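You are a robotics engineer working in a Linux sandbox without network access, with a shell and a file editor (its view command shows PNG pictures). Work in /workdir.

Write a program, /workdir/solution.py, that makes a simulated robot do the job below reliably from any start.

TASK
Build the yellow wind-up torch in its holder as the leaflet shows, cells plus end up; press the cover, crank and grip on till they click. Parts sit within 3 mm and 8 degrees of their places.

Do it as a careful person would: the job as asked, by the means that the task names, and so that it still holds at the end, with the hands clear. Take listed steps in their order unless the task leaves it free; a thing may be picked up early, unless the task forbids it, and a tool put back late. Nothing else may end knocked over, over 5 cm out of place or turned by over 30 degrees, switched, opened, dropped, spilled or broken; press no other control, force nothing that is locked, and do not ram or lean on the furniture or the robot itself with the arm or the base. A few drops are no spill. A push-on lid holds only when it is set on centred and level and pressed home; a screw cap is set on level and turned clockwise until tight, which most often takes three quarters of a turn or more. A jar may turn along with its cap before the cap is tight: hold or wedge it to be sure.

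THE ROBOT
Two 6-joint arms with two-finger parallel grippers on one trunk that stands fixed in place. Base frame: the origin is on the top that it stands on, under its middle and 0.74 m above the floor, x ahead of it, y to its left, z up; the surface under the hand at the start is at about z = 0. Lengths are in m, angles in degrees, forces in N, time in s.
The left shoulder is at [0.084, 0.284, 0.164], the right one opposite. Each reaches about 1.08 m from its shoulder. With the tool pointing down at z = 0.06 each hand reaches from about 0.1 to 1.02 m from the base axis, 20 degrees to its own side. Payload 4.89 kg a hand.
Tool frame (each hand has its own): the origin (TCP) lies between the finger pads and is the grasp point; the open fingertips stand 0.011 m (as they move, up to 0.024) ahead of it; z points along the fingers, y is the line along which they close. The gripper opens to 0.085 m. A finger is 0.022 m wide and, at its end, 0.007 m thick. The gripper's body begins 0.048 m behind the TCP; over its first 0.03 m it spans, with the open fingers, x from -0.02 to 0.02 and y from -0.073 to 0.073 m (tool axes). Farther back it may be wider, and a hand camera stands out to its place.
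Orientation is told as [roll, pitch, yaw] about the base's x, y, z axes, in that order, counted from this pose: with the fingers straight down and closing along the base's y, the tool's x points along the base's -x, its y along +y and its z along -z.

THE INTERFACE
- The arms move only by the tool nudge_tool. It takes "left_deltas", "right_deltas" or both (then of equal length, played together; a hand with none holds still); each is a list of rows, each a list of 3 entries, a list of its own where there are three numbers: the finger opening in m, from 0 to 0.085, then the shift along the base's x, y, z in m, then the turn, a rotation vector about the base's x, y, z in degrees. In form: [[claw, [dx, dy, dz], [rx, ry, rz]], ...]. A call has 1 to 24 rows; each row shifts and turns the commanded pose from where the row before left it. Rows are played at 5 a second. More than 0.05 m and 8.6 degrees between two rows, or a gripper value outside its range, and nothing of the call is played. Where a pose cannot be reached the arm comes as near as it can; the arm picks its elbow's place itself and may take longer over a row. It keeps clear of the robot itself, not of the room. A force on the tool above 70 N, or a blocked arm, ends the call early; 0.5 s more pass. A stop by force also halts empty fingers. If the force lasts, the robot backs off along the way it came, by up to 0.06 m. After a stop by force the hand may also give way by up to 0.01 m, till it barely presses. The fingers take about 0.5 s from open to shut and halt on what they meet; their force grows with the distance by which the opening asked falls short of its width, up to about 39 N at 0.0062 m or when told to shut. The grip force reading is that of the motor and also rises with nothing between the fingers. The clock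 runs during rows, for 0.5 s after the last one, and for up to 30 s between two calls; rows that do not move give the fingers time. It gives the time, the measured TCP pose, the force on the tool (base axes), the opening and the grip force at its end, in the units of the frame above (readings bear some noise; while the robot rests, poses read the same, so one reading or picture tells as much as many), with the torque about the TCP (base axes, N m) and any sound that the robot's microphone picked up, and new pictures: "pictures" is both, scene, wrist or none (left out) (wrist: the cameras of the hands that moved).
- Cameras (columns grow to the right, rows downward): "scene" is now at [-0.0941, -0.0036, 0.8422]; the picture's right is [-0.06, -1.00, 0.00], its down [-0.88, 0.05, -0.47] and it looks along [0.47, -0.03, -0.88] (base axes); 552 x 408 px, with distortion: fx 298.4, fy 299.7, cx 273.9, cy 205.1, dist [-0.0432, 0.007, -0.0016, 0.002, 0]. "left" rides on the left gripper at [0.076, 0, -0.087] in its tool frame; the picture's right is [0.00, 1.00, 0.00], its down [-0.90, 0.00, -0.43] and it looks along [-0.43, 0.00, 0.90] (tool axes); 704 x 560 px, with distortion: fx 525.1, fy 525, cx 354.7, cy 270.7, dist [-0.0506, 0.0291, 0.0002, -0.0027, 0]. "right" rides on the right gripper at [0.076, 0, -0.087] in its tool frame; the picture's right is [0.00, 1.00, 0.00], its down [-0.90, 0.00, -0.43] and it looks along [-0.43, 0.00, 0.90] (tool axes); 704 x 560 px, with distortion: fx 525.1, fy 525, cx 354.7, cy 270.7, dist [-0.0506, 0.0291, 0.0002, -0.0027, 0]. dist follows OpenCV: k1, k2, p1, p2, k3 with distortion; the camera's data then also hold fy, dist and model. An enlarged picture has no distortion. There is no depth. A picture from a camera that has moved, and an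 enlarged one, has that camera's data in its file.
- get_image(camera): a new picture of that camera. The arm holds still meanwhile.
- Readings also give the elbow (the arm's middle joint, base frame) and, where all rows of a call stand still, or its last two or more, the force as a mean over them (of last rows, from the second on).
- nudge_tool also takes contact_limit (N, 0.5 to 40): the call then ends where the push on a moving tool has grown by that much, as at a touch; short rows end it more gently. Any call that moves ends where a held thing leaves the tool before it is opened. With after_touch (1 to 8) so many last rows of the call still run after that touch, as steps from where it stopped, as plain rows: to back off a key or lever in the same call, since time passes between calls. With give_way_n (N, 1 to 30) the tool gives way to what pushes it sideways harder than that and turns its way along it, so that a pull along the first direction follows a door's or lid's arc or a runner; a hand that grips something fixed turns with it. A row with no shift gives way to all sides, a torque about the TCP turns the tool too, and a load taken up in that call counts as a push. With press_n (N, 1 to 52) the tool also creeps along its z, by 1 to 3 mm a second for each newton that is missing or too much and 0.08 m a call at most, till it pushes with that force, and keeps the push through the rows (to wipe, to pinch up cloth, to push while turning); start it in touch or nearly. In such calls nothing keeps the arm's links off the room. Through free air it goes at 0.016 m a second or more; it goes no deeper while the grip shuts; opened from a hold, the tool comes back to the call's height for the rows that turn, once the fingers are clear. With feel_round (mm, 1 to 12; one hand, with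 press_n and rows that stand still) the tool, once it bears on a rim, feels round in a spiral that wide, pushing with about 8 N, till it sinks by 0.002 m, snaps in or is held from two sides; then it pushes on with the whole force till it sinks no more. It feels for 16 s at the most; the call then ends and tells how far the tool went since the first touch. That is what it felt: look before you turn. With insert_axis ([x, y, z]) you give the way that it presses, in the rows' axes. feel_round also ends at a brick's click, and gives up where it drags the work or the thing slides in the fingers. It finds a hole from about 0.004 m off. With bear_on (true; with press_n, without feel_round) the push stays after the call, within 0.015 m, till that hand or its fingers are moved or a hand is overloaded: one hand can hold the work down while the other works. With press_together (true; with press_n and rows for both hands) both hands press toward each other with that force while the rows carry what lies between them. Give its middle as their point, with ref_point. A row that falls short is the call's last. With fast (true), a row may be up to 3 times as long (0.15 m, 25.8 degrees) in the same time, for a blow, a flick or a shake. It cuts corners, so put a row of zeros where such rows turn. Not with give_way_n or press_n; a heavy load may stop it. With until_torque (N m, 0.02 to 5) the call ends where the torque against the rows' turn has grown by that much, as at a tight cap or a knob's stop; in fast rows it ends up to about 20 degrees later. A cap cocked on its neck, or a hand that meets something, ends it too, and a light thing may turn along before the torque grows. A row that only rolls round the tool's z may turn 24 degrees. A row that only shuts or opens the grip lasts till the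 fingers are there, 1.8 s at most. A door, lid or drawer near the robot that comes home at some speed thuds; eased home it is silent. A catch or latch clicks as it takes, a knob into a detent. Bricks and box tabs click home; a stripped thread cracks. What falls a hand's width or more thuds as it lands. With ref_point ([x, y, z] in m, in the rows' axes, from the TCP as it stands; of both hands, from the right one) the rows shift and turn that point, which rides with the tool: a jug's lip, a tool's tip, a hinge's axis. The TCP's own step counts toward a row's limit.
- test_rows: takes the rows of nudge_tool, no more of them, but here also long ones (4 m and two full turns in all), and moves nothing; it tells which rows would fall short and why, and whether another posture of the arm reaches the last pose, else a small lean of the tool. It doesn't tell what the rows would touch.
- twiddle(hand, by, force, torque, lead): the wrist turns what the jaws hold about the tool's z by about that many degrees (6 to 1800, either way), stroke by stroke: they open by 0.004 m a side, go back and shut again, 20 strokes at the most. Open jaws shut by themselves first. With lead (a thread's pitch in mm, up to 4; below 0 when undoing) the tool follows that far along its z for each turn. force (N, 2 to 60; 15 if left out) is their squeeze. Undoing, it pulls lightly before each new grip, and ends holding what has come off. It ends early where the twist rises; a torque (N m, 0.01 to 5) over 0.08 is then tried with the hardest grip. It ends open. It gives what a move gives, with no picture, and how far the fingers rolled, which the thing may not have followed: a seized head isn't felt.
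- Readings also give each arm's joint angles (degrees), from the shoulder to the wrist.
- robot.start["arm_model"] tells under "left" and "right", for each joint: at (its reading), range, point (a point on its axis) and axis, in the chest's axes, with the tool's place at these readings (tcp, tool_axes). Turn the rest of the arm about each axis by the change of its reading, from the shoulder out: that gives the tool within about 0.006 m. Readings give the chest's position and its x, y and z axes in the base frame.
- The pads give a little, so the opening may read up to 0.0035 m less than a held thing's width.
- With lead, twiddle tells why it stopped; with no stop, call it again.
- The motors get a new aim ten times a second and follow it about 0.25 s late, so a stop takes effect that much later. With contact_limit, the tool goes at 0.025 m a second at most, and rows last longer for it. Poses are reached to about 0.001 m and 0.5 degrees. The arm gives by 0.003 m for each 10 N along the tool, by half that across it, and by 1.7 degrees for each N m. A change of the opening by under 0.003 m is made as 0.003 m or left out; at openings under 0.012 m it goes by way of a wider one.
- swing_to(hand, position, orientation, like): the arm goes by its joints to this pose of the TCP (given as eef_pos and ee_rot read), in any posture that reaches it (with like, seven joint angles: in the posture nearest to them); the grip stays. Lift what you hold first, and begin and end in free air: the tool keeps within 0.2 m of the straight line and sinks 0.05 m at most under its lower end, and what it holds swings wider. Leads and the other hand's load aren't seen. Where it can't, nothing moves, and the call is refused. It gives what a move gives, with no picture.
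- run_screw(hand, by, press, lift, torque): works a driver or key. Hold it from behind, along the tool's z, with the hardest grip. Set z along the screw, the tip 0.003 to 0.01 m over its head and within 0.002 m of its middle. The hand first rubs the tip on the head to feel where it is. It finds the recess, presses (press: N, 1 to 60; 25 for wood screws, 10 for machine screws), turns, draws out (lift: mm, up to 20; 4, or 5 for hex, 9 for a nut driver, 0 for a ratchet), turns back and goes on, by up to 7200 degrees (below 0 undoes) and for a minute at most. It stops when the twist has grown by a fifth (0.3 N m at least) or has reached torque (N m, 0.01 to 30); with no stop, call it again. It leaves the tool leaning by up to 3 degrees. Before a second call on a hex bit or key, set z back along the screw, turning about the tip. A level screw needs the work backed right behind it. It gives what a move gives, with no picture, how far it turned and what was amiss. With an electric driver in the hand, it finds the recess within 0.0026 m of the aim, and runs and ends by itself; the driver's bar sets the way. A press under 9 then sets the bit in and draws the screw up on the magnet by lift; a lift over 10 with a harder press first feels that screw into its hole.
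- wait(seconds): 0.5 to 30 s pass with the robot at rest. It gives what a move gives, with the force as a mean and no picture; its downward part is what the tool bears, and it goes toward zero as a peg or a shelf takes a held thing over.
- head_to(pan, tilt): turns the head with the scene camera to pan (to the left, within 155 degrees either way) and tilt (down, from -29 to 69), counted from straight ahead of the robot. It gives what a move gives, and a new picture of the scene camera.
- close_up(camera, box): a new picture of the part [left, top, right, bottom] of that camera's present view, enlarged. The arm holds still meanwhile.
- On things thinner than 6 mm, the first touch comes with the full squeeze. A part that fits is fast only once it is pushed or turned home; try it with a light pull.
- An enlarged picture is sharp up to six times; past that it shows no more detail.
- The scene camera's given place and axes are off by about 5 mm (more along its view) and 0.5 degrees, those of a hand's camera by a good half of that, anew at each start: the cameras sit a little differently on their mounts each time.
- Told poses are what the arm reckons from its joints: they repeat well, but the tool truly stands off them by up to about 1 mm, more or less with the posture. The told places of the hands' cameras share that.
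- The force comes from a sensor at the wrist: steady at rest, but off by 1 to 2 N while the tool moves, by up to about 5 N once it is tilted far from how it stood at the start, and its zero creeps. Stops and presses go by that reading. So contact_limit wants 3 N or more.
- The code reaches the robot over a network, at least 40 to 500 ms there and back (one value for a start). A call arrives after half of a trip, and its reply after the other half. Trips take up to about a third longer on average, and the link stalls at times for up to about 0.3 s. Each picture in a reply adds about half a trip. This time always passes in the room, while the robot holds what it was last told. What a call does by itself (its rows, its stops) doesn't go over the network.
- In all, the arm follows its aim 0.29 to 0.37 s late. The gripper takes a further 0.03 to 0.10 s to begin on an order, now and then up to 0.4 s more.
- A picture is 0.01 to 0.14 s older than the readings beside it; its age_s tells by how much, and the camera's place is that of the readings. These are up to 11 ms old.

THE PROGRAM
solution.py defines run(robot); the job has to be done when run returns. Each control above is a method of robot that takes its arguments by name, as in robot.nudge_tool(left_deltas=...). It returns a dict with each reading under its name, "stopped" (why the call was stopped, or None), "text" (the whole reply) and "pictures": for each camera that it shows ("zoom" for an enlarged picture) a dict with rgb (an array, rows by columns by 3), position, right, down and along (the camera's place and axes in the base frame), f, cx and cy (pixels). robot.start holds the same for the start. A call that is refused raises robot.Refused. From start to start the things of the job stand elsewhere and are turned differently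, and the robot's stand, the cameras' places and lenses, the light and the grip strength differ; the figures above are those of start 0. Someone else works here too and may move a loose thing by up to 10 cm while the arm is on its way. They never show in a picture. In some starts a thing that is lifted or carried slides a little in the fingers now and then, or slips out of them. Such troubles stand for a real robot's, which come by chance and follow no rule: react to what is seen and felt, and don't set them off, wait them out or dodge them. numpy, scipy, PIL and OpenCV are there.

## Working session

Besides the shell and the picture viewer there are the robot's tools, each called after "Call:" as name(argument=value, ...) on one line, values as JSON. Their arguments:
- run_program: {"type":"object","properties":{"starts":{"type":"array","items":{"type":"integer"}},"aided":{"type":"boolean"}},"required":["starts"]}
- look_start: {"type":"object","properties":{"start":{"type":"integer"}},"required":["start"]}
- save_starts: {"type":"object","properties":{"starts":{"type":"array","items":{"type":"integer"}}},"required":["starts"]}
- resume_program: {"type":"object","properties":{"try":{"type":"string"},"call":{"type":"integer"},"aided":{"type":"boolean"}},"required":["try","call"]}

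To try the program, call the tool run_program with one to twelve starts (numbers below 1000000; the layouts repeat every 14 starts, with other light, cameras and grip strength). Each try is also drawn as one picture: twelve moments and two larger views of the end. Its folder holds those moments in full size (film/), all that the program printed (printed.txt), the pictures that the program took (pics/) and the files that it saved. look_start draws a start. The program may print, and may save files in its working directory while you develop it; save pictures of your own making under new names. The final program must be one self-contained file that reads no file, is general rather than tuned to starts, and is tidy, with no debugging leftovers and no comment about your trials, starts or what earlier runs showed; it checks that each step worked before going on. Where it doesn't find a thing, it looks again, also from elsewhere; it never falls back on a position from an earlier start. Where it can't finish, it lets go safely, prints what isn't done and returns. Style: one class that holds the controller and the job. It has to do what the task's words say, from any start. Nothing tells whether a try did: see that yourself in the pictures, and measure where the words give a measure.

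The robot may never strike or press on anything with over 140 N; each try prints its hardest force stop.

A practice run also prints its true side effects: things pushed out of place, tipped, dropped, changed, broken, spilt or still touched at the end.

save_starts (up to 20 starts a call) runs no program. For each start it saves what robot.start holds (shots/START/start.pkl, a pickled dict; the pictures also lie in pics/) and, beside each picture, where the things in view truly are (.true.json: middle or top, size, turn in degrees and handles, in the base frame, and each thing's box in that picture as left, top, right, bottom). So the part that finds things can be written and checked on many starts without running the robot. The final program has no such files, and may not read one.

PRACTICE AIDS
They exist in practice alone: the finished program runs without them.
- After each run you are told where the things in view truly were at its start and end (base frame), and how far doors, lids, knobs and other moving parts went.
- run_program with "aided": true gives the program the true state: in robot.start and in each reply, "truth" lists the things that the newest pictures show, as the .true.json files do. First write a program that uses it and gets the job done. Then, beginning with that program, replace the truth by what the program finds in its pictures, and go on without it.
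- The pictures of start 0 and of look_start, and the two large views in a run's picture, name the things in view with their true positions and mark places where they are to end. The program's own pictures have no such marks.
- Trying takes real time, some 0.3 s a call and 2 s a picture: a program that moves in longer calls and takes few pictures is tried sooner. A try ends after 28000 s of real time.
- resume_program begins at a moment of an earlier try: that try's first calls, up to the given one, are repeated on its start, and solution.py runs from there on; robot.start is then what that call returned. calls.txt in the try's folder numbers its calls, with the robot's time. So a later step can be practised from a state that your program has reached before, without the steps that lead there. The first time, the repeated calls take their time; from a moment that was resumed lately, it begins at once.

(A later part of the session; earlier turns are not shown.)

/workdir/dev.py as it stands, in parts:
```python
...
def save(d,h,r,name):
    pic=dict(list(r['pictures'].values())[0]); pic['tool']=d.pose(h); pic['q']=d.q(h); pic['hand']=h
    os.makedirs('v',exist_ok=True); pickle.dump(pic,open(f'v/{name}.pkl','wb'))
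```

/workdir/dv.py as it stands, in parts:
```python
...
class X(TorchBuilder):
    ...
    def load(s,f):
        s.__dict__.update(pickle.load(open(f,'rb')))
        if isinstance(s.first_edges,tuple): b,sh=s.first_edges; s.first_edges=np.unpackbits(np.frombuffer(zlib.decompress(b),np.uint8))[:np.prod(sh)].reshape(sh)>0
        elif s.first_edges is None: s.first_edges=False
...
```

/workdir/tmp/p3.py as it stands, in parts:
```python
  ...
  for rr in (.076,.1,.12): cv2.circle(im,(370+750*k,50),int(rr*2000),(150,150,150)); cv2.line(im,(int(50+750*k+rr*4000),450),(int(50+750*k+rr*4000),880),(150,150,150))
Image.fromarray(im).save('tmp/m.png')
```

Call:
run_program(starts=[200,201,202,203,204,205,206,207,208,209], aided=false)

```text
start 200: the program ran to its end; ended at 1281 s after 692 calls; force stops 0; side effects: none; picture: runs/036_start200/film.png
truly, at the start (base frame, m): bottom case middle [0.031, -0.145, 0.016], turned 110.0 degrees; short cell middle [0.173, -0.162, 0.009], turned 53.0 degrees; dynamo middle [0.265, -0.029, 0.01], turned 98.0 degrees; white gear middle [0.187, -0.256, 0.006], turned 68.0 degrees; blue gear middle [0.312, -0.001, 0.006], turned 83.0 degrees; red gear middle [0.314, -0.246, 0.013], turned 76.0 degrees; switch board middle [0.306, 0.137, 0.018], turned 104.0 degrees; triple reflector middle [0.233, 0.241, 0.013], turned 71.0 degrees; flat lens middle [0.296, 0.176, 0.018], turned 104.0 degrees; top cover middle [0.043, 0.186, 0.014], turned 84.0 degrees; crank arm middle [0.3, 0.234, 0.008], turned 135.0 degrees; crank grip middle [0.114, 0.213, 0.008], turned 108.0 degrees
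truly, at the end (base frame, m): bottom case middle [0.135, 0.013, 0.024], turned 90.0 degrees; push button middle [0.135, 0.053, 0.042], turned 66.0 degrees; triple reflector middle [0.136, 0.066, 0.024], turned 90.0 degrees; top cover middle [0.135, 0.013, 0.033], turned 90.0 degrees; crank arm middle [0.131, 0.024, 0.054], turned 90.0 degrees; crank grip middle [0.132, 0.04, 0.061], turned 89.0 degrees
truly, parts that move: sample box inner wall turns from 90 (shut) to 0 (open) degrees: 0 at the start, 0 to 0 on the way, 0 at the end; sample box wall top turns from 90 (shut) to 0 (open) degrees: -0 at the start, -0 to -0 on the way, -0 at the end
The torch is built.

start 201: the program ran to its end; ended at 989 s after 695 calls; force stops 0; side effects: none; picture: runs/036_start201/film.png
truly, at the start (base frame, m): bottom case middle [0.26, 0.199, 0.016], turned -99.0 degrees; short cell middle [0.305, 0.064, 0.009], turned -64.0 degrees; short cell middle [0.161, 0.246, 0.009], turned -29.0 degrees; short cell middle [0.152, 0.145, 0.009], turned 40.0 degrees; dynamo middle [0.024, 0.078, 0.01], turned -107.0 degrees; white gear middle [0.072, 0.139, 0.006], turned -65.0 degrees; blue gear middle [0.172, 0.203, 0.006], turned -95.0 degrees; red gear middle [0.015, 0.242, 0.013], turned -58.0 degrees; switch board middle [0.03, -0.084, 0.018], turned -98.0 degrees; triple reflector middle [0.037, -0.191, 0.013], turned -77.0 degrees; flat lens middle [0.025, -0.124, 0.018], turned -98.0 degrees; top cover middle [0.283, -0.169, 0.014], turned -91.0 degrees; crank arm middle [0.17, -0.206, 0.008], turned -22.0 degrees; crank grip middle [0.158, -0.302, 0.008], turned -82.0 degrees; leaflet middle [0.443, -0.054, 0.133], turned -87.0 degrees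; gear carton middle [0.53, 0.44, 0.065], turned -87.0 degrees
truly, at the end (base frame, m): bottom case middle [0.165, -0.013, 0.024], turned -90.0 degrees; push button middle [0.165, -0.052, 0.042], turned 4.0 degrees; triple reflector middle [0.165, -0.066, 0.024], turned -90.0 degrees; top cover middle [0.165, -0.013, 0.033], turned -90.0 degrees; crank arm middle [0.17, -0.024, 0.054], turned -89.0 degrees; crank grip middle [0.17, -0.04, 0.061], turned -77.0 degrees
The torch is built.

start 202: the program ran to its end; ended at 1114 s after 613 calls; force stops 0; side effects: none; picture: runs/036_start202/film.png
truly, at the start (base frame, m): bottom case middle [0.273, 0.268, 0.016], turned -99.0 degrees; dynamo middle [0.254, 0.139, 0.01], turned -56.0 degrees; white gear middle [0.023, 0.111, 0.006], turned -52.0 degrees; blue gear middle [0.098, 0.135, 0.006], turned -101.0 degrees; switch board middle [-0.013, -0.147, 0.018], turned -91.0 degrees; triple reflector middle [0.193, -0.217, 0.013], turned -104.0 degrees; flat lens middle [-0.014, -0.187, 0.018], turned -91.0 degrees; top cover middle [0.276, -0.2, 0.014], turned -94.0 degrees; leaflet middle [0.464, -0.052, 0.133], turned -98.0 degrees; gear carton middle [0.53, 0.44, 0.065], turned -87.0 degrees; dynamo carton middle [0.54, -0.41, 0.05], turned -94.0 degrees
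truly, at the end (base frame, m): bottom case middle [0.165, -0.013, 0.024], turned -90.0 degrees; push button middle [0.166, -0.052, 0.042], turned -7.0 degrees; triple reflector middle [0.165, -0.067, 0.024], turned -90.0 degrees; top cover middle [0.165, -0.013, 0.033], turned -90.0 degrees; crank arm middle [0.169, -0.024, 0.054], turned -90.0 degrees; crank grip middle [0.169, -0.041, 0.061], turned -75.0 degrees
truly, parts that move: sample box inner wall turns from 90 (shut) to 0 (open) degrees: 0 at the start, 0 to 0 on the way, 0 at the end; sample box wall top turns from 90 (shut) to 0 (open) degrees: -0 at the start, -0 to -0 on the way, -0 at the end; sample box right front ear turns from 90 (shut) to 0 (open) degrees: -0 at the start, -0 to -0 on the way, -0 at the end; sample box front wall turns from 90 (shut) to 0 (open) degrees: -0 at the start, -0 to -0 on the way, -0 at the end; sample box left front ear turns from 90 (shut) to 0 (open) degrees: -0 at the start, -0 to -0 on the way, -0 at the end
The torch is built.

start 203: the program ran to its end; ended at 1395 s after 875 calls; force stops 0; side effects: none; picture: runs/036_start203/film.png
truly, at the start (base frame, m): bottom case middle [0.028, -0.251, 0.016], turned 78.0 degrees; dynamo middle [0.24, -0.035, 0.01], turned 78.0 degrees; white gear middle [0.169, -0.23, 0.006], turned 120.0 degrees; blue gear middle [0.301, -0.083, 0.006], turned 120.0 degrees; red gear middle [0.258, -0.264, 0.013], turned 109.0 degrees; switch board middle [0.254, 0.055, 0.018], turned 55.0 degrees; triple reflector middle [0.186, 0.199, 0.013], turned 90.0 degrees; flat lens middle [0.277, 0.088, 0.018], turned 55.0 degrees; top cover middle [0.034, 0.147, 0.014], turned 70.0 degrees; crank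 arm middle [0.137, 0.25, 0.008], turned 172.0 degrees; slotted rest middle [0.266, 0.071, 0.005], turned 55.0 degrees
truly, at the end (base frame, m): bottom case middle [0.135, 0.013, 0.024], turned 90.0 degrees; push button middle [0.135, 0.052, 0.042], turned 58.0 degrees; triple reflector middle [0.135, 0.067, 0.024], turned 90.0 degrees; top cover middle [0.135, 0.013, 0.033], turned 90.0 degrees; crank arm middle [0.132, 0.024, 0.054], turned 90.0 degrees; crank grip middle [0.132, 0.04, 0.061], turned 48.0 degrees
truly, parts that move: sample box inner wall turns from 90 (shut) to 0 (open) degrees: 0 at the start, 0 to 0 on the way, 0 at the end; sample box wall top turns from 90 (shut) to 0 (open) degrees: -0 at the start, -0 to -0 on the way, -0 at the end; sample box left front ear turns from 90 (shut) to 0 (open) degrees: -0 at the start, -0 to -0 on the way, -0 at the end
The torch is built.

start 204: the program ran to its end; ended at 1023 s after 579 calls; force stops 0; side effects: none; picture: runs/036_start204/film.png
truly, at the start (base frame, m): bottom case middle [0.293, 0.26, 0.016], turned -123.0 degrees; dynamo middle [0.233, 0.145, 0.01], turned -102.0 degrees; white gear middle [-0.004, 0.203, 0.006], turned -101.0 degrees; blue gear middle [0.116, 0.146, 0.006], turned -59.0 degrees; switch board middle [0.007, -0.094, 0.018], turned -109.0 degrees; triple reflector middle [0.261, -0.089, 0.013], turned -82.0 degrees; flat lens middle [-0.006, -0.132, 0.018], turned -109.0 degrees; top cover middle [0.302, -0.205, 0.014], turned -70.0 degrees; crank arm middle [0.116, -0.308, 0.008], turned 1.0 degrees; leaflet middle [0.483, -0.071, 0.133], turned -91.0 degrees; gear carton middle [0.53, 0.44, 0.065], turned -87.0 degrees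; dynamo carton middle [0.54, -0.41, 0.05], turned -94.0 degrees
truly, at the end (base frame, m): bottom case middle [0.165, -0.013, 0.024], turned -90.0 degrees; push button middle [0.165, -0.052, 0.042], turned -98.0 degrees; triple reflector middle [0.165, -0.067, 0.024], turned -90.0 degrees; top cover middle [0.165, -0.013, 0.033], turned -90.0 degrees; crank arm middle [0.17, -0.024, 0.054], turned -88.0 degrees; crank grip middle [0.171, -0.04, 0.061], turned -113.0 degrees
truly, parts that move: sample box inner wall turns from 90 (shut) to 0 (open) degrees: 0 at the start, 0 to 0 on the way, 0 at the end; sample box wall top turns from 90 (shut) to 0 (open) degrees: -0 at the start, -0 to -0 on the way, -0 at the end; sample box right front ear turns from 90 (shut) to 0 (open) degrees: -0 at the start, -0 to -0 on the way, -0 at the end; sample box front wall turns from 90 (shut) to 0 (open) degrees: -0 at the start, -0 to -0 on the way, -0 at the end
The torch is built.

start 205: the program ran to its end; ended at 918 s after 661 calls; force stops 0; side effects: none; picture: runs/036_start205/film.png
truly, at the start (base frame, m): bottom case middle [0.299, 0.208, 0.016], turned -93.0 degrees; dynamo middle [0.241, 0.1, 0.01], turned -50.0 degrees; white gear middle [0.226, 0.221, 0.006], turned -95.0 degrees; blue gear middle [0.049, 0.077, 0.006], turned -69.0 degrees; red gear middle [0.02, 0.245, 0.013], turned -92.0 degrees; switch board middle [0.013, -0.11, 0.018], turned -88.0 degrees; triple reflector middle [0.174, -0.167, 0.013], turned -91.0 degrees; flat lens middle [0.014, -0.15, 0.018], turned -88.0 degrees; top cover middle [0.24, -0.285, 0.014], turned -85.0 degrees; crank arm middle [0.103, -0.192, 0.008], turned 7.0 degrees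; leaflet middle [0.474, 0.011, 0.133], turned -97.0 degrees; dynamo carton middle [0.54, -0.41, 0.05], turned -94.0 degrees; gear carton middle [0.53, 0.44, 0.065], turned -87.0 degrees
truly, at the end (base frame, m): bottom case middle [0.165, -0.013, 0.024], turned -90.0 degrees; push button middle [0.165, -0.053, 0.042], turned -70.0 degrees; triple reflector middle [0.165, -0.067, 0.024], turned -90.0 degrees; top cover middle [0.165, -0.013, 0.033], turned -90.0 degrees; crank arm middle [0.169, -0.024, 0.054], turned -89.0 degrees; crank grip middle [0.17, -0.041, 0.061], turned -119.0 degrees
truly, parts that move: sample box inner wall turns from 90 (shut) to 0 (open) degrees: 0 at the start, 0 to 0 on the way, 0 at the end; sample box wall top turns from 90 (shut) to 0 (open) degrees: -0 at the start, -0 to -0 on the way, -0 at the end
The torch is built.

start 206: the program ran to its end; ended at 866 s after 585 calls; force stops 0; side effects: none; picture: runs/036_start206/film.png
truly, at the start (base frame, m): bottom case middle [0.308, 0.109, 0.016], turned -55.0 degrees; short cell middle [0.176, 0.206, 0.009], turned -54.0 degrees; dynamo middle [0.047, 0.086, 0.01], turned -73.0 degrees; white gear middle [0.151, 0.258, 0.006], turned -89.0 degrees; blue gear middle [0.143, 0.155, 0.006], turned -74.0 degrees; red gear middle [-0.015, 0.16, 0.013], turned -74.0 degrees; switch board middle [0.044, -0.175, 0.018], turned -122.0 degrees; triple reflector middle [0.152, -0.26, 0.013], turned -94.0 degrees; flat lens middle [0.023, -0.209, 0.018], turned -122.0 degrees; top cover middle [0.291, -0.179, 0.014], turned -89.0 degrees; crank arm middle [-0.002, -0.268, 0.008], turned -17.0 degrees; gear carton middle [0.53, 0.44, 0.065], turned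 -87.0 degrees; leaflet middle [0.509, 0.019, 0.133], turned -92.0 degrees; dynamo carton middle [0.54, -0.41, 0.05], turned -94.0 degrees; adapter middle [0.253, 0.566, 0.011], turned 4.0 degrees
truly, at the end (base frame, m): bottom case middle [0.165, -0.013, 0.024], turned -90.0 degrees; push button middle [0.165, -0.052, 0.042], turned 1.0 degrees; triple reflector middle [0.165, -0.067, 0.024], turned -90.0 degrees; top cover middle [0.165, -0.013, 0.033], turned -90.0 degrees; crank arm middle [0.17, -0.025, 0.054], turned -88.0 degrees; crank grip middle [0.17, -0.041, 0.061], turned -100.0 degrees
truly, parts that move: sample box inner wall turns from 90 (shut) to 0 (open) degrees: 0 at the start, 0 to 0 on the way, 0 at the end; sample box wall top turns from 90 (shut) to 0 (open) degrees: -0 at the start, -0 to -0 on the way, -0 at the end
The torch is built.

start 207: the program ran to its end; ended at 1278 s after 653 calls; force stops 0; side effects: none; picture: runs/036_start207/film.png
truly, at the start (base frame, m): bottom case middle [0.277, 0.244, 0.016], turned -76.0 degrees; dynamo middle [0.121, 0.139, 0.01], turned -100.0 degrees; white gear middle [0.05, 0.244, 0.006], turned -95.0 degrees; blue gear middle [0.061, 0.139, 0.006], turned -96.0 degrees; red gear middle [-0.002, 0.231, 0.013], turned -91.0 degrees; switch board middle [0.026, -0.108, 0.018], turned -96.0 degrees; triple reflector middle [0.154, -0.22, 0.013], turned -115.0 degrees; flat lens middle [0.022, -0.148, 0.018], turned -96.0 degrees; top cover middle [0.298, -0.195, 0.014], turned -91.0 degrees; crank arm middle [0.093, -0.316, 0.008], turned -17.0 degrees; gear carton middle [0.53, 0.44, 0.065], turned -87.0 degrees; leaflet middle [0.447, -0.002, 0.133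], turned -92.0 degrees; dynamo carton middle [0.54, -0.41, 0.05], turned -94.0 degrees
truly, at the end (base frame, m): bottom case middle [0.165, -0.013, 0.024], turned -90.0 degrees; push button middle [0.166, -0.052, 0.042], turned 35.0 degrees; triple reflector middle [0.166, -0.066, 0.024], turned -90.0 degrees; top cover middle [0.165, -0.013, 0.033], turned -90.0 degrees; crank arm middle [0.169, -0.025, 0.054], turned -89.0 degrees; crank grip middle [0.17, -0.041, 0.061], turned -72.0 degrees
truly, parts that move: sample box inner wall turns from 90 (shut) to 0 (open) degrees: 0 at the start, 0 to 0 on the way, 0 at the end; sample box wall top turns from 90 (shut) to 0 (open) degrees: -0 at the start, -0 to -0 on the way, -0 at the end
The torch is built.

start 208: the program ran to its end; ended at 891 s after 628 calls; force stops 0; side effects: none; picture: runs/036_start208/film.png
truly, at the start (base frame, m): bottom case middle [0.279, 0.145, 0.016], turned -87.0 degrees; dynamo middle [0.067, 0.062, 0.01], turned -123.0 degrees; white gear middle [0.178, 0.189, 0.006], turned -108.0 degrees; blue gear middle [0.0, 0.142, 0.006], turned -73.0 degrees; red gear middle [0.011, 0.268, 0.013], turned -74.0 degrees; switch board middle [0.052, -0.153, 0.018], turned -90.0 degrees; triple reflector middle [0.223, -0.173, 0.013], turned -75.0 degrees; flat lens middle [0.052, -0.193, 0.018], turned -90.0 degrees; top cover middle [0.239, -0.306, 0.014], turned -88.0 degrees; leaflet middle [0.465, -0.028, 0.133], turned -101.0 degrees; gear carton middle [0.53, 0.44, 0.065], turned -87.0 degrees; dynamo carton middle [0.54, -0.41, 0.05], turned -94.0 degrees
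truly, at the end (base frame, m): bottom case middle [0.165, -0.013, 0.024], turned -90.0 degrees; push button middle [0.166, -0.052, 0.042], turned 40.0 degrees; triple reflector middle [0.165, -0.067, 0.024], turned -90.0 degrees; top cover middle [0.165, -0.013, 0.033], turned -90.0 degrees; crank arm middle [0.169, -0.024, 0.054], turned -90.0 degrees; crank grip middle [0.169, -0.041, 0.061], turned -72.0 degrees
truly, parts that move: sample box inner wall turns from 90 (shut) to 0 (open) degrees: 0 at the start, 0 to 0 on the way, 0 at the end; sample box wall top turns from 90 (shut) to 0 (open) degrees: -0 at the start, -0 to -0 on the way, -0 at the end; sample box front wall turns from 90 (shut) to 0 (open) degrees: -0 at the start, -0 to -0 on the way, -0 at the end; sample box left front ear turns from 90 (shut) to 0 (open) degrees: -0 at the start, -0 to -0 on the way, -0 at the end
The torch is built.

start 209: the program ran to its end; ended at 857 s after 586 calls; force stops 0; side effects: none; picture: runs/036_start209/film.png
truly, at the start (base frame, m): bottom case middle [0.323, 0.246, 0.016], turned -92.0 degrees; dynamo middle [0.12, 0.167, 0.01], turned -93.0 degrees; white gear middle [0.246, 0.213, 0.006], turned -82.0 degrees; blue gear middle [0.073, 0.125, 0.006], turned -96.0 degrees; red gear middle [-0.003, 0.218, 0.013], turned -115.0 degrees; switch board middle [-0.003, -0.08, 0.018], turned -92.0 degrees; triple reflector middle [0.052, -0.169, 0.013], turned -86.0 degrees; flat lens middle [-0.005, -0.12, 0.018], turned -92.0 degrees; top cover middle [0.296, -0.249, 0.014], turned -131.0 degrees; crank arm middle [0.08, -0.229, 0.008], turned -40.0 degrees; leaflet middle [0.491, -0.045, 0.133], turned -93.0 degrees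; gear carton middle [0.53, 0.44, 0.065], turned -87.0 degrees; dynamo carton middle [0.54, -0.41, 0.05], turned -94.0 degrees
truly, at the end (base frame, m): bottom case middle [0.165, -0.013, 0.024], turned -90.0 degrees; push button middle [0.166, -0.053, 0.042], turned 5.0 degrees; triple reflector middle [0.165, -0.067, 0.024], turned -90.0 degrees; top cover middle [0.165, -0.013, 0.033], turned -90.0 degrees; crank arm middle [0.17, -0.024, 0.054], turned -88.0 degrees; crank grip middle [0.171, -0.041, 0.061], turned -34.0 degrees
truly, parts that move: sample box inner wall turns from 90 (shut) to 0 (open) degrees: 0 at the start, 0 to 0 on the way, 0 at the end
The torch is built.
```

```bash
cd /workdir && ls runs | tail -12 && ls runs/036_start200 && ls runs/036_start200/film | head -20 && ls runs/036_start200/pics | wc -l && head -c 1500 runs/036_start200/calls.txt && cat runs/036_start200/printed.txt
```

```text
035_start98
035_start99
036_start200
036_start201
036_start202
036_start203
036_start204
036_start205
036_start206
036_start207
036_start208
036_start209
calls.txt
film
film.png
pics
printed.txt
solution.py
00_0s.png
01_35s.png
02_77s.png
03_153s.png
04_225s.png
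05_317s.png
06_439s.png
07_605s.png
08_790s.png
09_976s.png
10_1140s.png
11_1281s.png
244
1 2.1 s swing_to
2 4.6 s swing_to
3 6.9 s swing_to
4 9.4 s swing_to
5 10.9 s head_to
6 11.4 s close_up
7 12.0 s close_up
8 12.6 s close_up
9 13.2 s close_up
10 13.8 s close_up
11 14.3 s close_up
12 14.9 s close_up
13 15.6 s close_up
14 16.3 s close_up
15 16.9 s close_up
16 22.1 s swing_to
17 24.2 s swing_to
18 26.4 s swing_to
19 26.9 s test_rows
20 29.9 s nudge_tool
21 31.3 s wait
22 31.7 s close_up
23 32.3 s test_rows
24 35.4 s nudge_tool
25 36.8 s wait
26 37.2 s close_up
27 37.9 s test_rows
28 43.8 s nudge_tool
29 49.8 s nudge_tool
30 52.0 s nudge_tool
31 53.4 s wait
32 53.8 s close_up
33 54.5 s test_rows
34 60.3 s nudge_tool
35 66.2 s nudge_tool
36 68.8 s nudge_tool
37 70.2 s wait
38 70.6 s close_up
39 71.3 s test_rows
40 77.1 s nudge_tool
41 80.6 s nudge_tool
42 82.0 s wait
43 82.4 s close_up
44 83.0 s close_up
45 103.9 s test_rows
46 108.0 s nudge_tool
47 110.1 s swing_to
48 112.3 s swing_to
49 114.7 s swing_to
50 117.2 s swing_to
51 119.6 s swing_to
52 121.2 s swing_to
53 122.7 s swing_to
54 123.3 s test_rows
55 126.6 s nudge_tool
56 127.0 s test_rows
57 130.3 s nudge_tool
58 131.7 s wait
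59 132.1 s close_up
60 133.2 s test_rows
61 134.7 s nudge_tool
62 137.6 s nudge_tool
63 139.1 s nudge_tool
64 140.9 s nudge_tool
65 143.5 s nudge_tool
66 143.9 s close_up
67 147.0 s nudge_tool
68 147.4 s test_rows
69 152.7 s nudge_tool
70 154.1 s wait
71 154.5 s close_up
72 156.4 s nudge_tool
73 157.9 s nudge_tool
74 161.0 s nudge_tool
75 162.4 s nudge_tool
76 164.5 s nudge_tool
77 164The torch is built.
```

View /workdir/runs/036_start203/film.png

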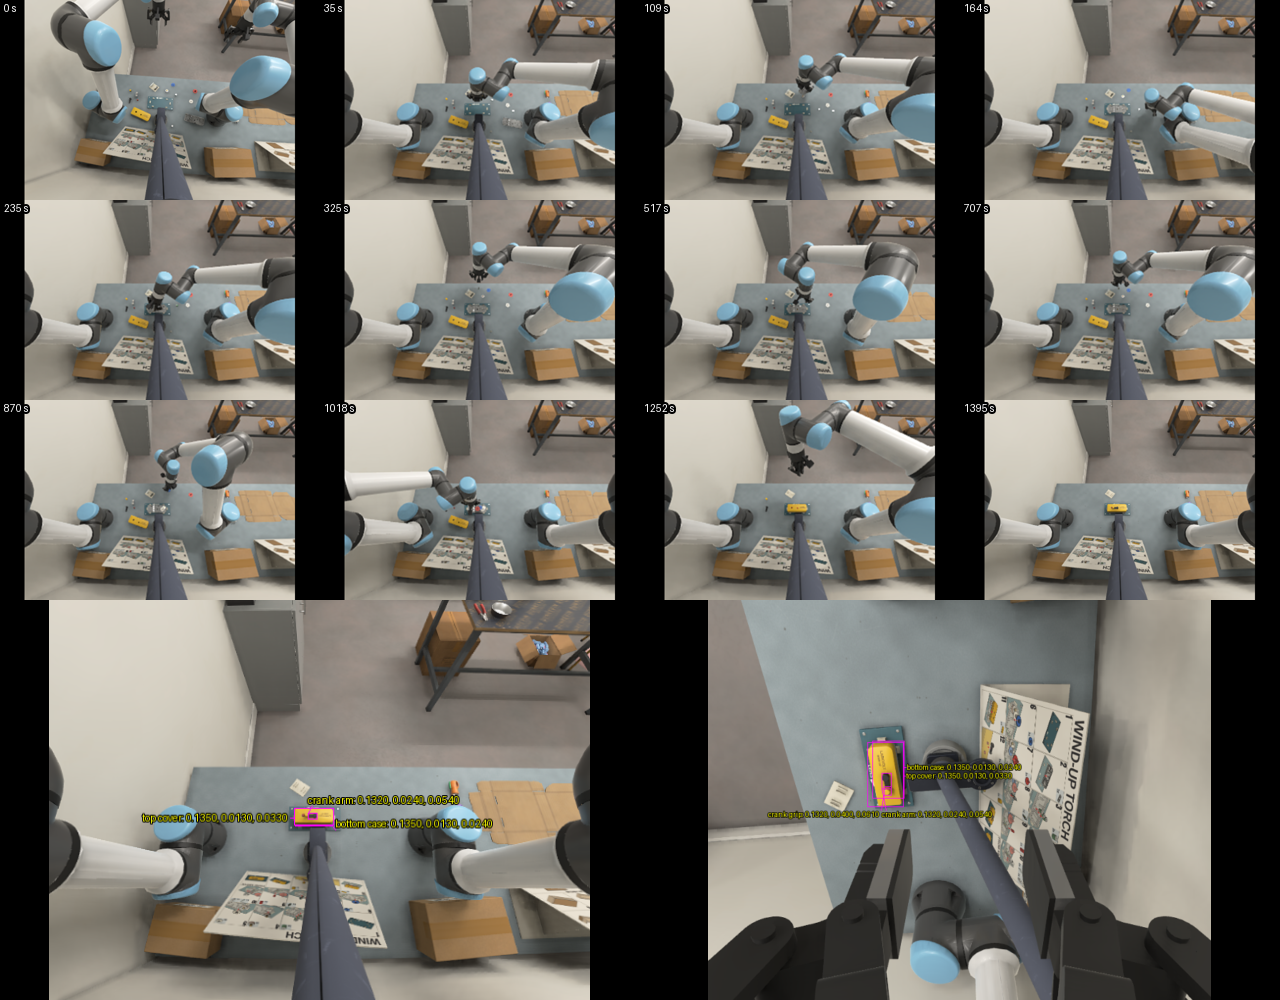

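```bash
cd /workdir && for d in runs/036_*; do echo "$d: $(awk '{$1="";$2="";$3="";print}' $d/calls.txt | sort | uniq -c | sort -rn | awk '{printf "%s; ", $0}' | tr -s ' ' | cut -c1-400)"; done; ls runs/036_start200/pics | sed -n '1,6p;200,244p' | tr '\n' ' '; cat runs/036_start200/pics/$(ls runs/036_start200/pics | grep json | tail -1)
```

```text
runs/036_start200:  359 nudge_tool; 118 close_up; 88 test_rows; 72 wait; 54 swing_to; 1 head_to; 
runs/036_start201:  342 nudge_tool; 130 close_up; 93 test_rows; 78 wait; 50 swing_to; 2 head_to; 
runs/036_start202:  303 nudge_tool; 115 close_up; 83 test_rows; 73 wait; 38 swing_to; 1 head_to; 
runs/036_start203:  425 nudge_tool; 152 close_up; 127 test_rows; 102 wait; 68 swing_to; 1 head_to; 
runs/036_start204:  305 nudge_tool; 112 close_up; 76 test_rows; 69 wait; 16 swing_to; 1 head_to; 
runs/036_start205:  339 nudge_tool; 120 close_up; 88 test_rows; 75 wait; 38 swing_to; 1 head_to; 
runs/036_start206:  301 nudge_tool; 110 close_up; 77 test_rows; 68 wait; 28 swing_to; 1 head_to; 
runs/036_start207:  334 nudge_tool; 117 close_up; 86 test_rows; 73 wait; 42 swing_to; 1 head_to; 
runs/036_start208:  315 nudge_tool; 116 close_up; 85 test_rows; 73 wait; 38 swing_to; 1 head_to; 
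runs/036_start209:  302 nudge_tool; 110 close_up; 77 test_rows; 68 wait; 28 swing_to; 1 head_to; 
000_left.json 000_left.png 000_right.json 000_right.png 000_scene.json 000_scene.png 565_zoom.png 576_zoom.json 576_zoom.png 580_zoom.json 580_zoom.png 586_zoom.json 586_zoom.png 593_zoom.json 593_zoom.png 600_zoom.json 600_zoom.png 605_zoom.json 605_zoom.png 611_zoom.json 611_zoom.png 615_zoom.json 615_zoom.png 623_zoom.json 623_zoom.png 630_zoom.json 630_zoom.png 638_zoom.json 638_zoom.png 656_zoom.json 656_zoom.png 660_zoom.json 660_zoom.png 669_zoom.json 669_zoom.png 675_zoom.json 675_zoom.png 683_zoom.json 683_zoom.png 699_zoom.json 699_zoom.png 704_zoom.json 704_zoom.png 711_zoom.json 711_zoom.png 716_zoom.json 716_zoom.png 723_zoom.json 723_zoom.png 740_zoom.json 740_zoom.png {"position": [0.1697, -0.026, 0.2086], "right": [-0.8673, -0.4977, -0.0051], "down": [-0.4518, 0.783, 0.4275], "along": [-0.2089, 0.373, -0.904], "f": 1125.4, "cx": 279.2, "cy": 360.5, "age_s": 0.105}
```

```bash
cd /workdir && cat > tmp/inside.py <<'E'
import sys,glob,json,numpy as np,cv2
from PIL import Image
tiles=[]
for d in sorted(glob.glob(f'runs/{sys.argv[1]}_*')):
    k=int(d.split('start')[1]); H=np.array((.135,.011) if k%14 in(4,7) else (.165,-.01))
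    P=[]
    for f in sorted(glob.glob(d+'/pics/*_zoom.json'),key=lambda f:int(f.split('/')[-1].split('_')[0])):
        j=json.load(open(f)); p,a=np.array(j['position']),np.array(j['along'])
        if p[2]>.5: continue
        im=np.array(Image.open(f[:-4]+'png').convert('RGB')); hsv=cv2.cvtColor(im,cv2.COLOR_RGB2HSV)
        yellow=((hsv[...,0]>17)&(hsv[...,0]<33)&(hsv[...,1]>130)).mean()
        hit=(p+a*(.02-p[2])/a[2])[:2]
        P.append((f,np.linalg.norm(hit-H),yellow,j['f'],im))
    i=next(i for i,p in enumerate(P) if p[2]>.14 and i>len(P)*.6)
    c=[p for p in P[:i] if p[1]<.05][-1]
    im=c[4]; s=620/max(im.shape[:2]); im=cv2.resize(im,None,fx=s,fy=s,interpolation=cv2.INTER_AREA)
    t=np.zeros((620,620,3),np.uint8); t[:im.shape[0],:im.shape[1]]=im
    cv2.putText(t,f'{k} {c[0].split("/")[-1][:-10]}',(5,22),0,.7,(255,0,255),2); tiles.append(t)
for n in range(0,len(tiles),6):
    T=(tiles[n:n+6]+[0*tiles[0]]*6)[:6]
    Image.fromarray(np.vstack([np.hstack(T[:3]),np.hstack(T[3:])])).save(f'tmp/inside{n//6}.png')
print(len(tiles))
E
python tmp/inside.py 036
```

```text
10
```

View /workdir/tmp/inside0.png

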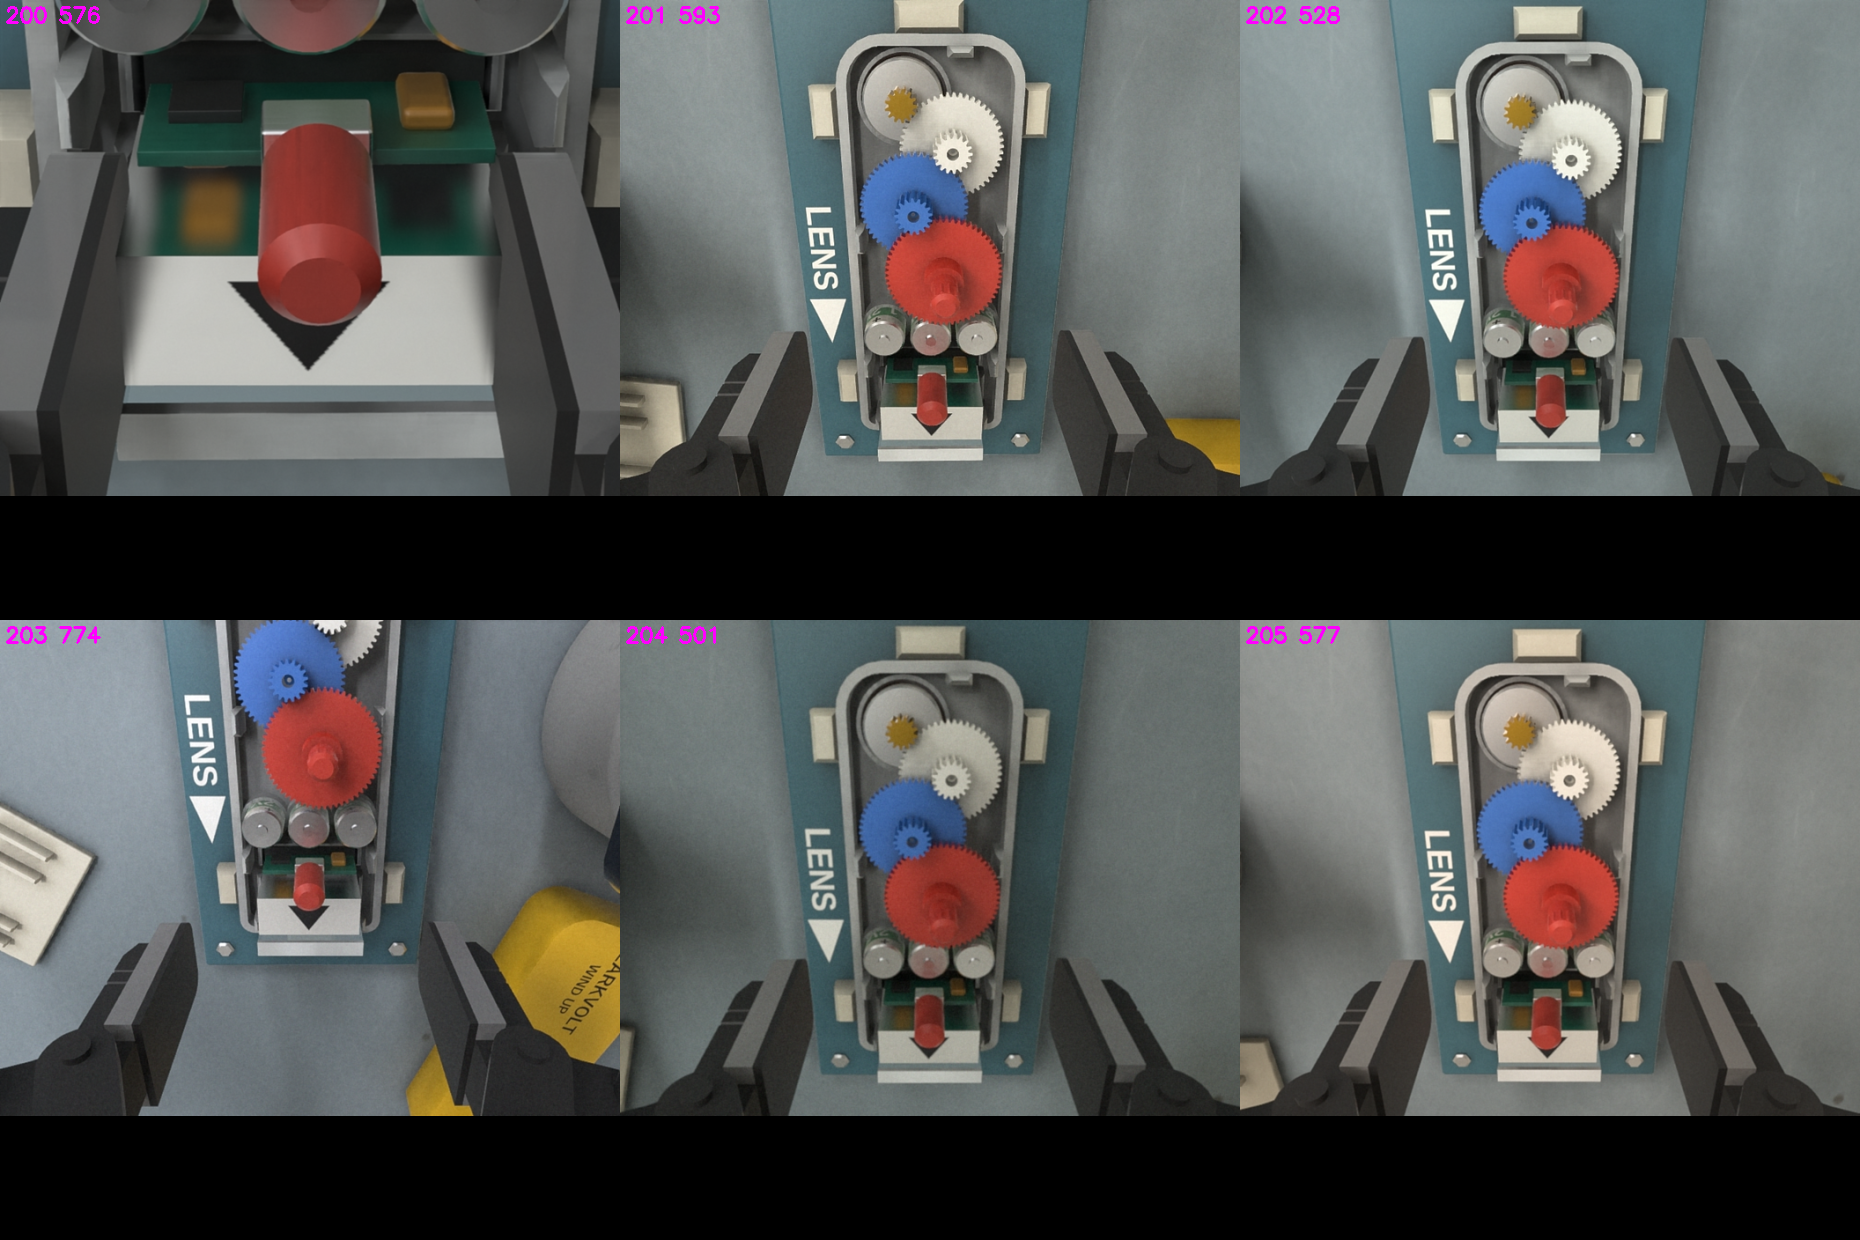

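View /workdir/tmp/inside1.png

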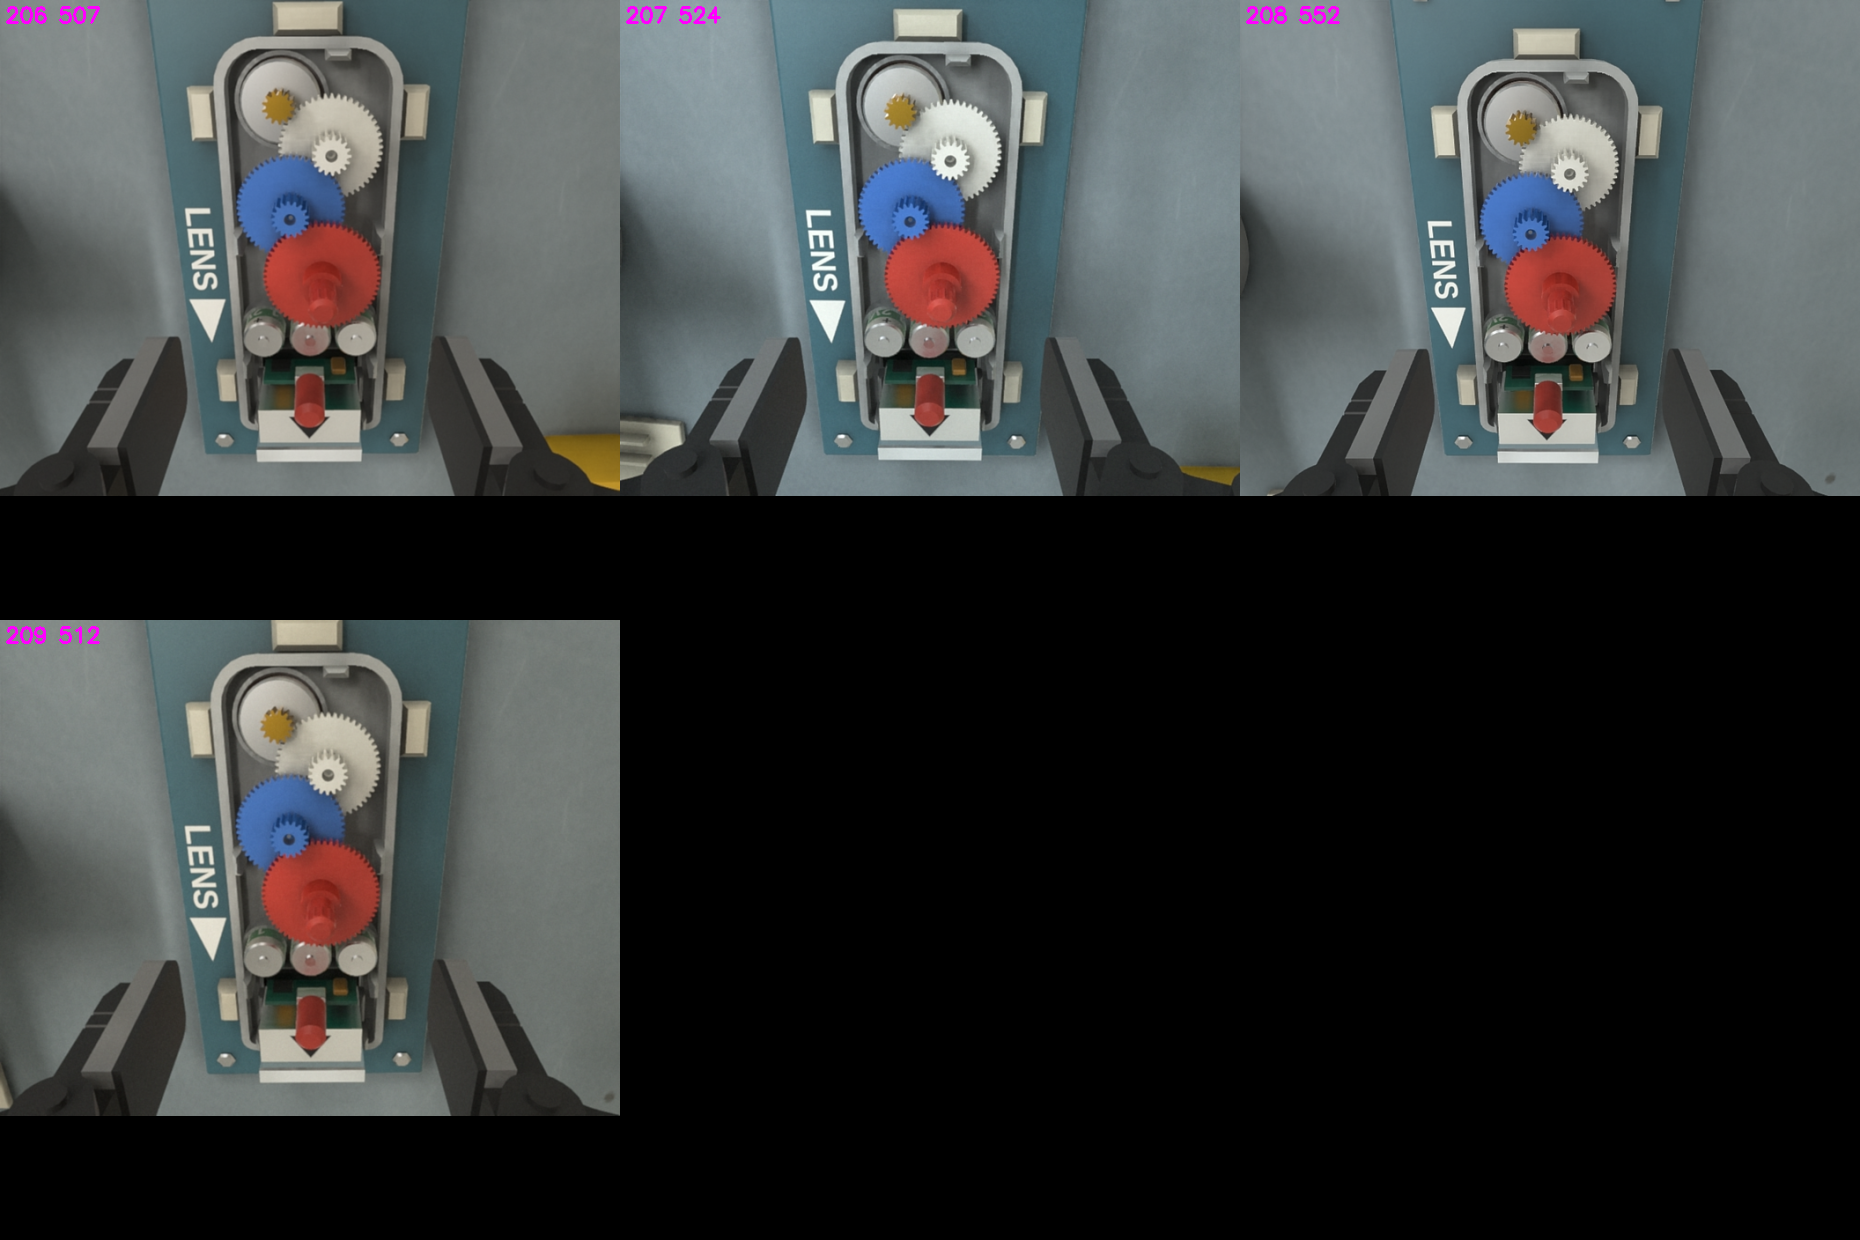

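```bash
cd /workdir && cat > tmp/sheet.py <<'E'
import sys,glob,json,numpy as np,cv2
from PIL import Image
d=glob.glob(f'runs/{sys.argv[1]}')[0]; a,b=int(sys.argv[2]),int(sys.argv[3]); S=int(sys.argv[4]) if len(sys.argv)>4 else 160; C=1600//S
tiles=[]
for f in sorted(glob.glob(d+'/pics/*_zoom.png'),key=lambda f:int(f.split('/')[-1].split('_')[0])):
    n=int(f.split('/')[-1].split('_')[0])
    if not a<=n<=b: continue
    im=np.array(Image.open(f).convert('RGB')); s=S/max(im.shape[:2]); im=cv2.resize(im,None,fx=s,fy=s,interpolation=cv2.INTER_AREA)[:S,:S]
    t=np.zeros((S,S,3),np.uint8); t[:im.shape[0],:im.shape[1]]=im
    cv2.putText(t,str(n),(3,14),0,.5,(255,0,255),2); tiles.append(t)
tiles+=[0*tiles[0]]*(-len(tiles)%C)
Image.fromarray(np.vstack([np.hstack(tiles[i:i+C]) for i in range(0,len(tiles),C)])).save(sys.argv[5] if len(sys.argv)>5 else 'tmp/m.png')
E
python tmp/sheet.py 036_start203 50 1000 133 tmp/m203.png && python tmp/sheet.py 036_start200 50 1000 133 tmp/m200.png && python tmp/sheet.py 036_start201 50 1000 133 tmp/m201.png && echo ok
```

```text
ok
```

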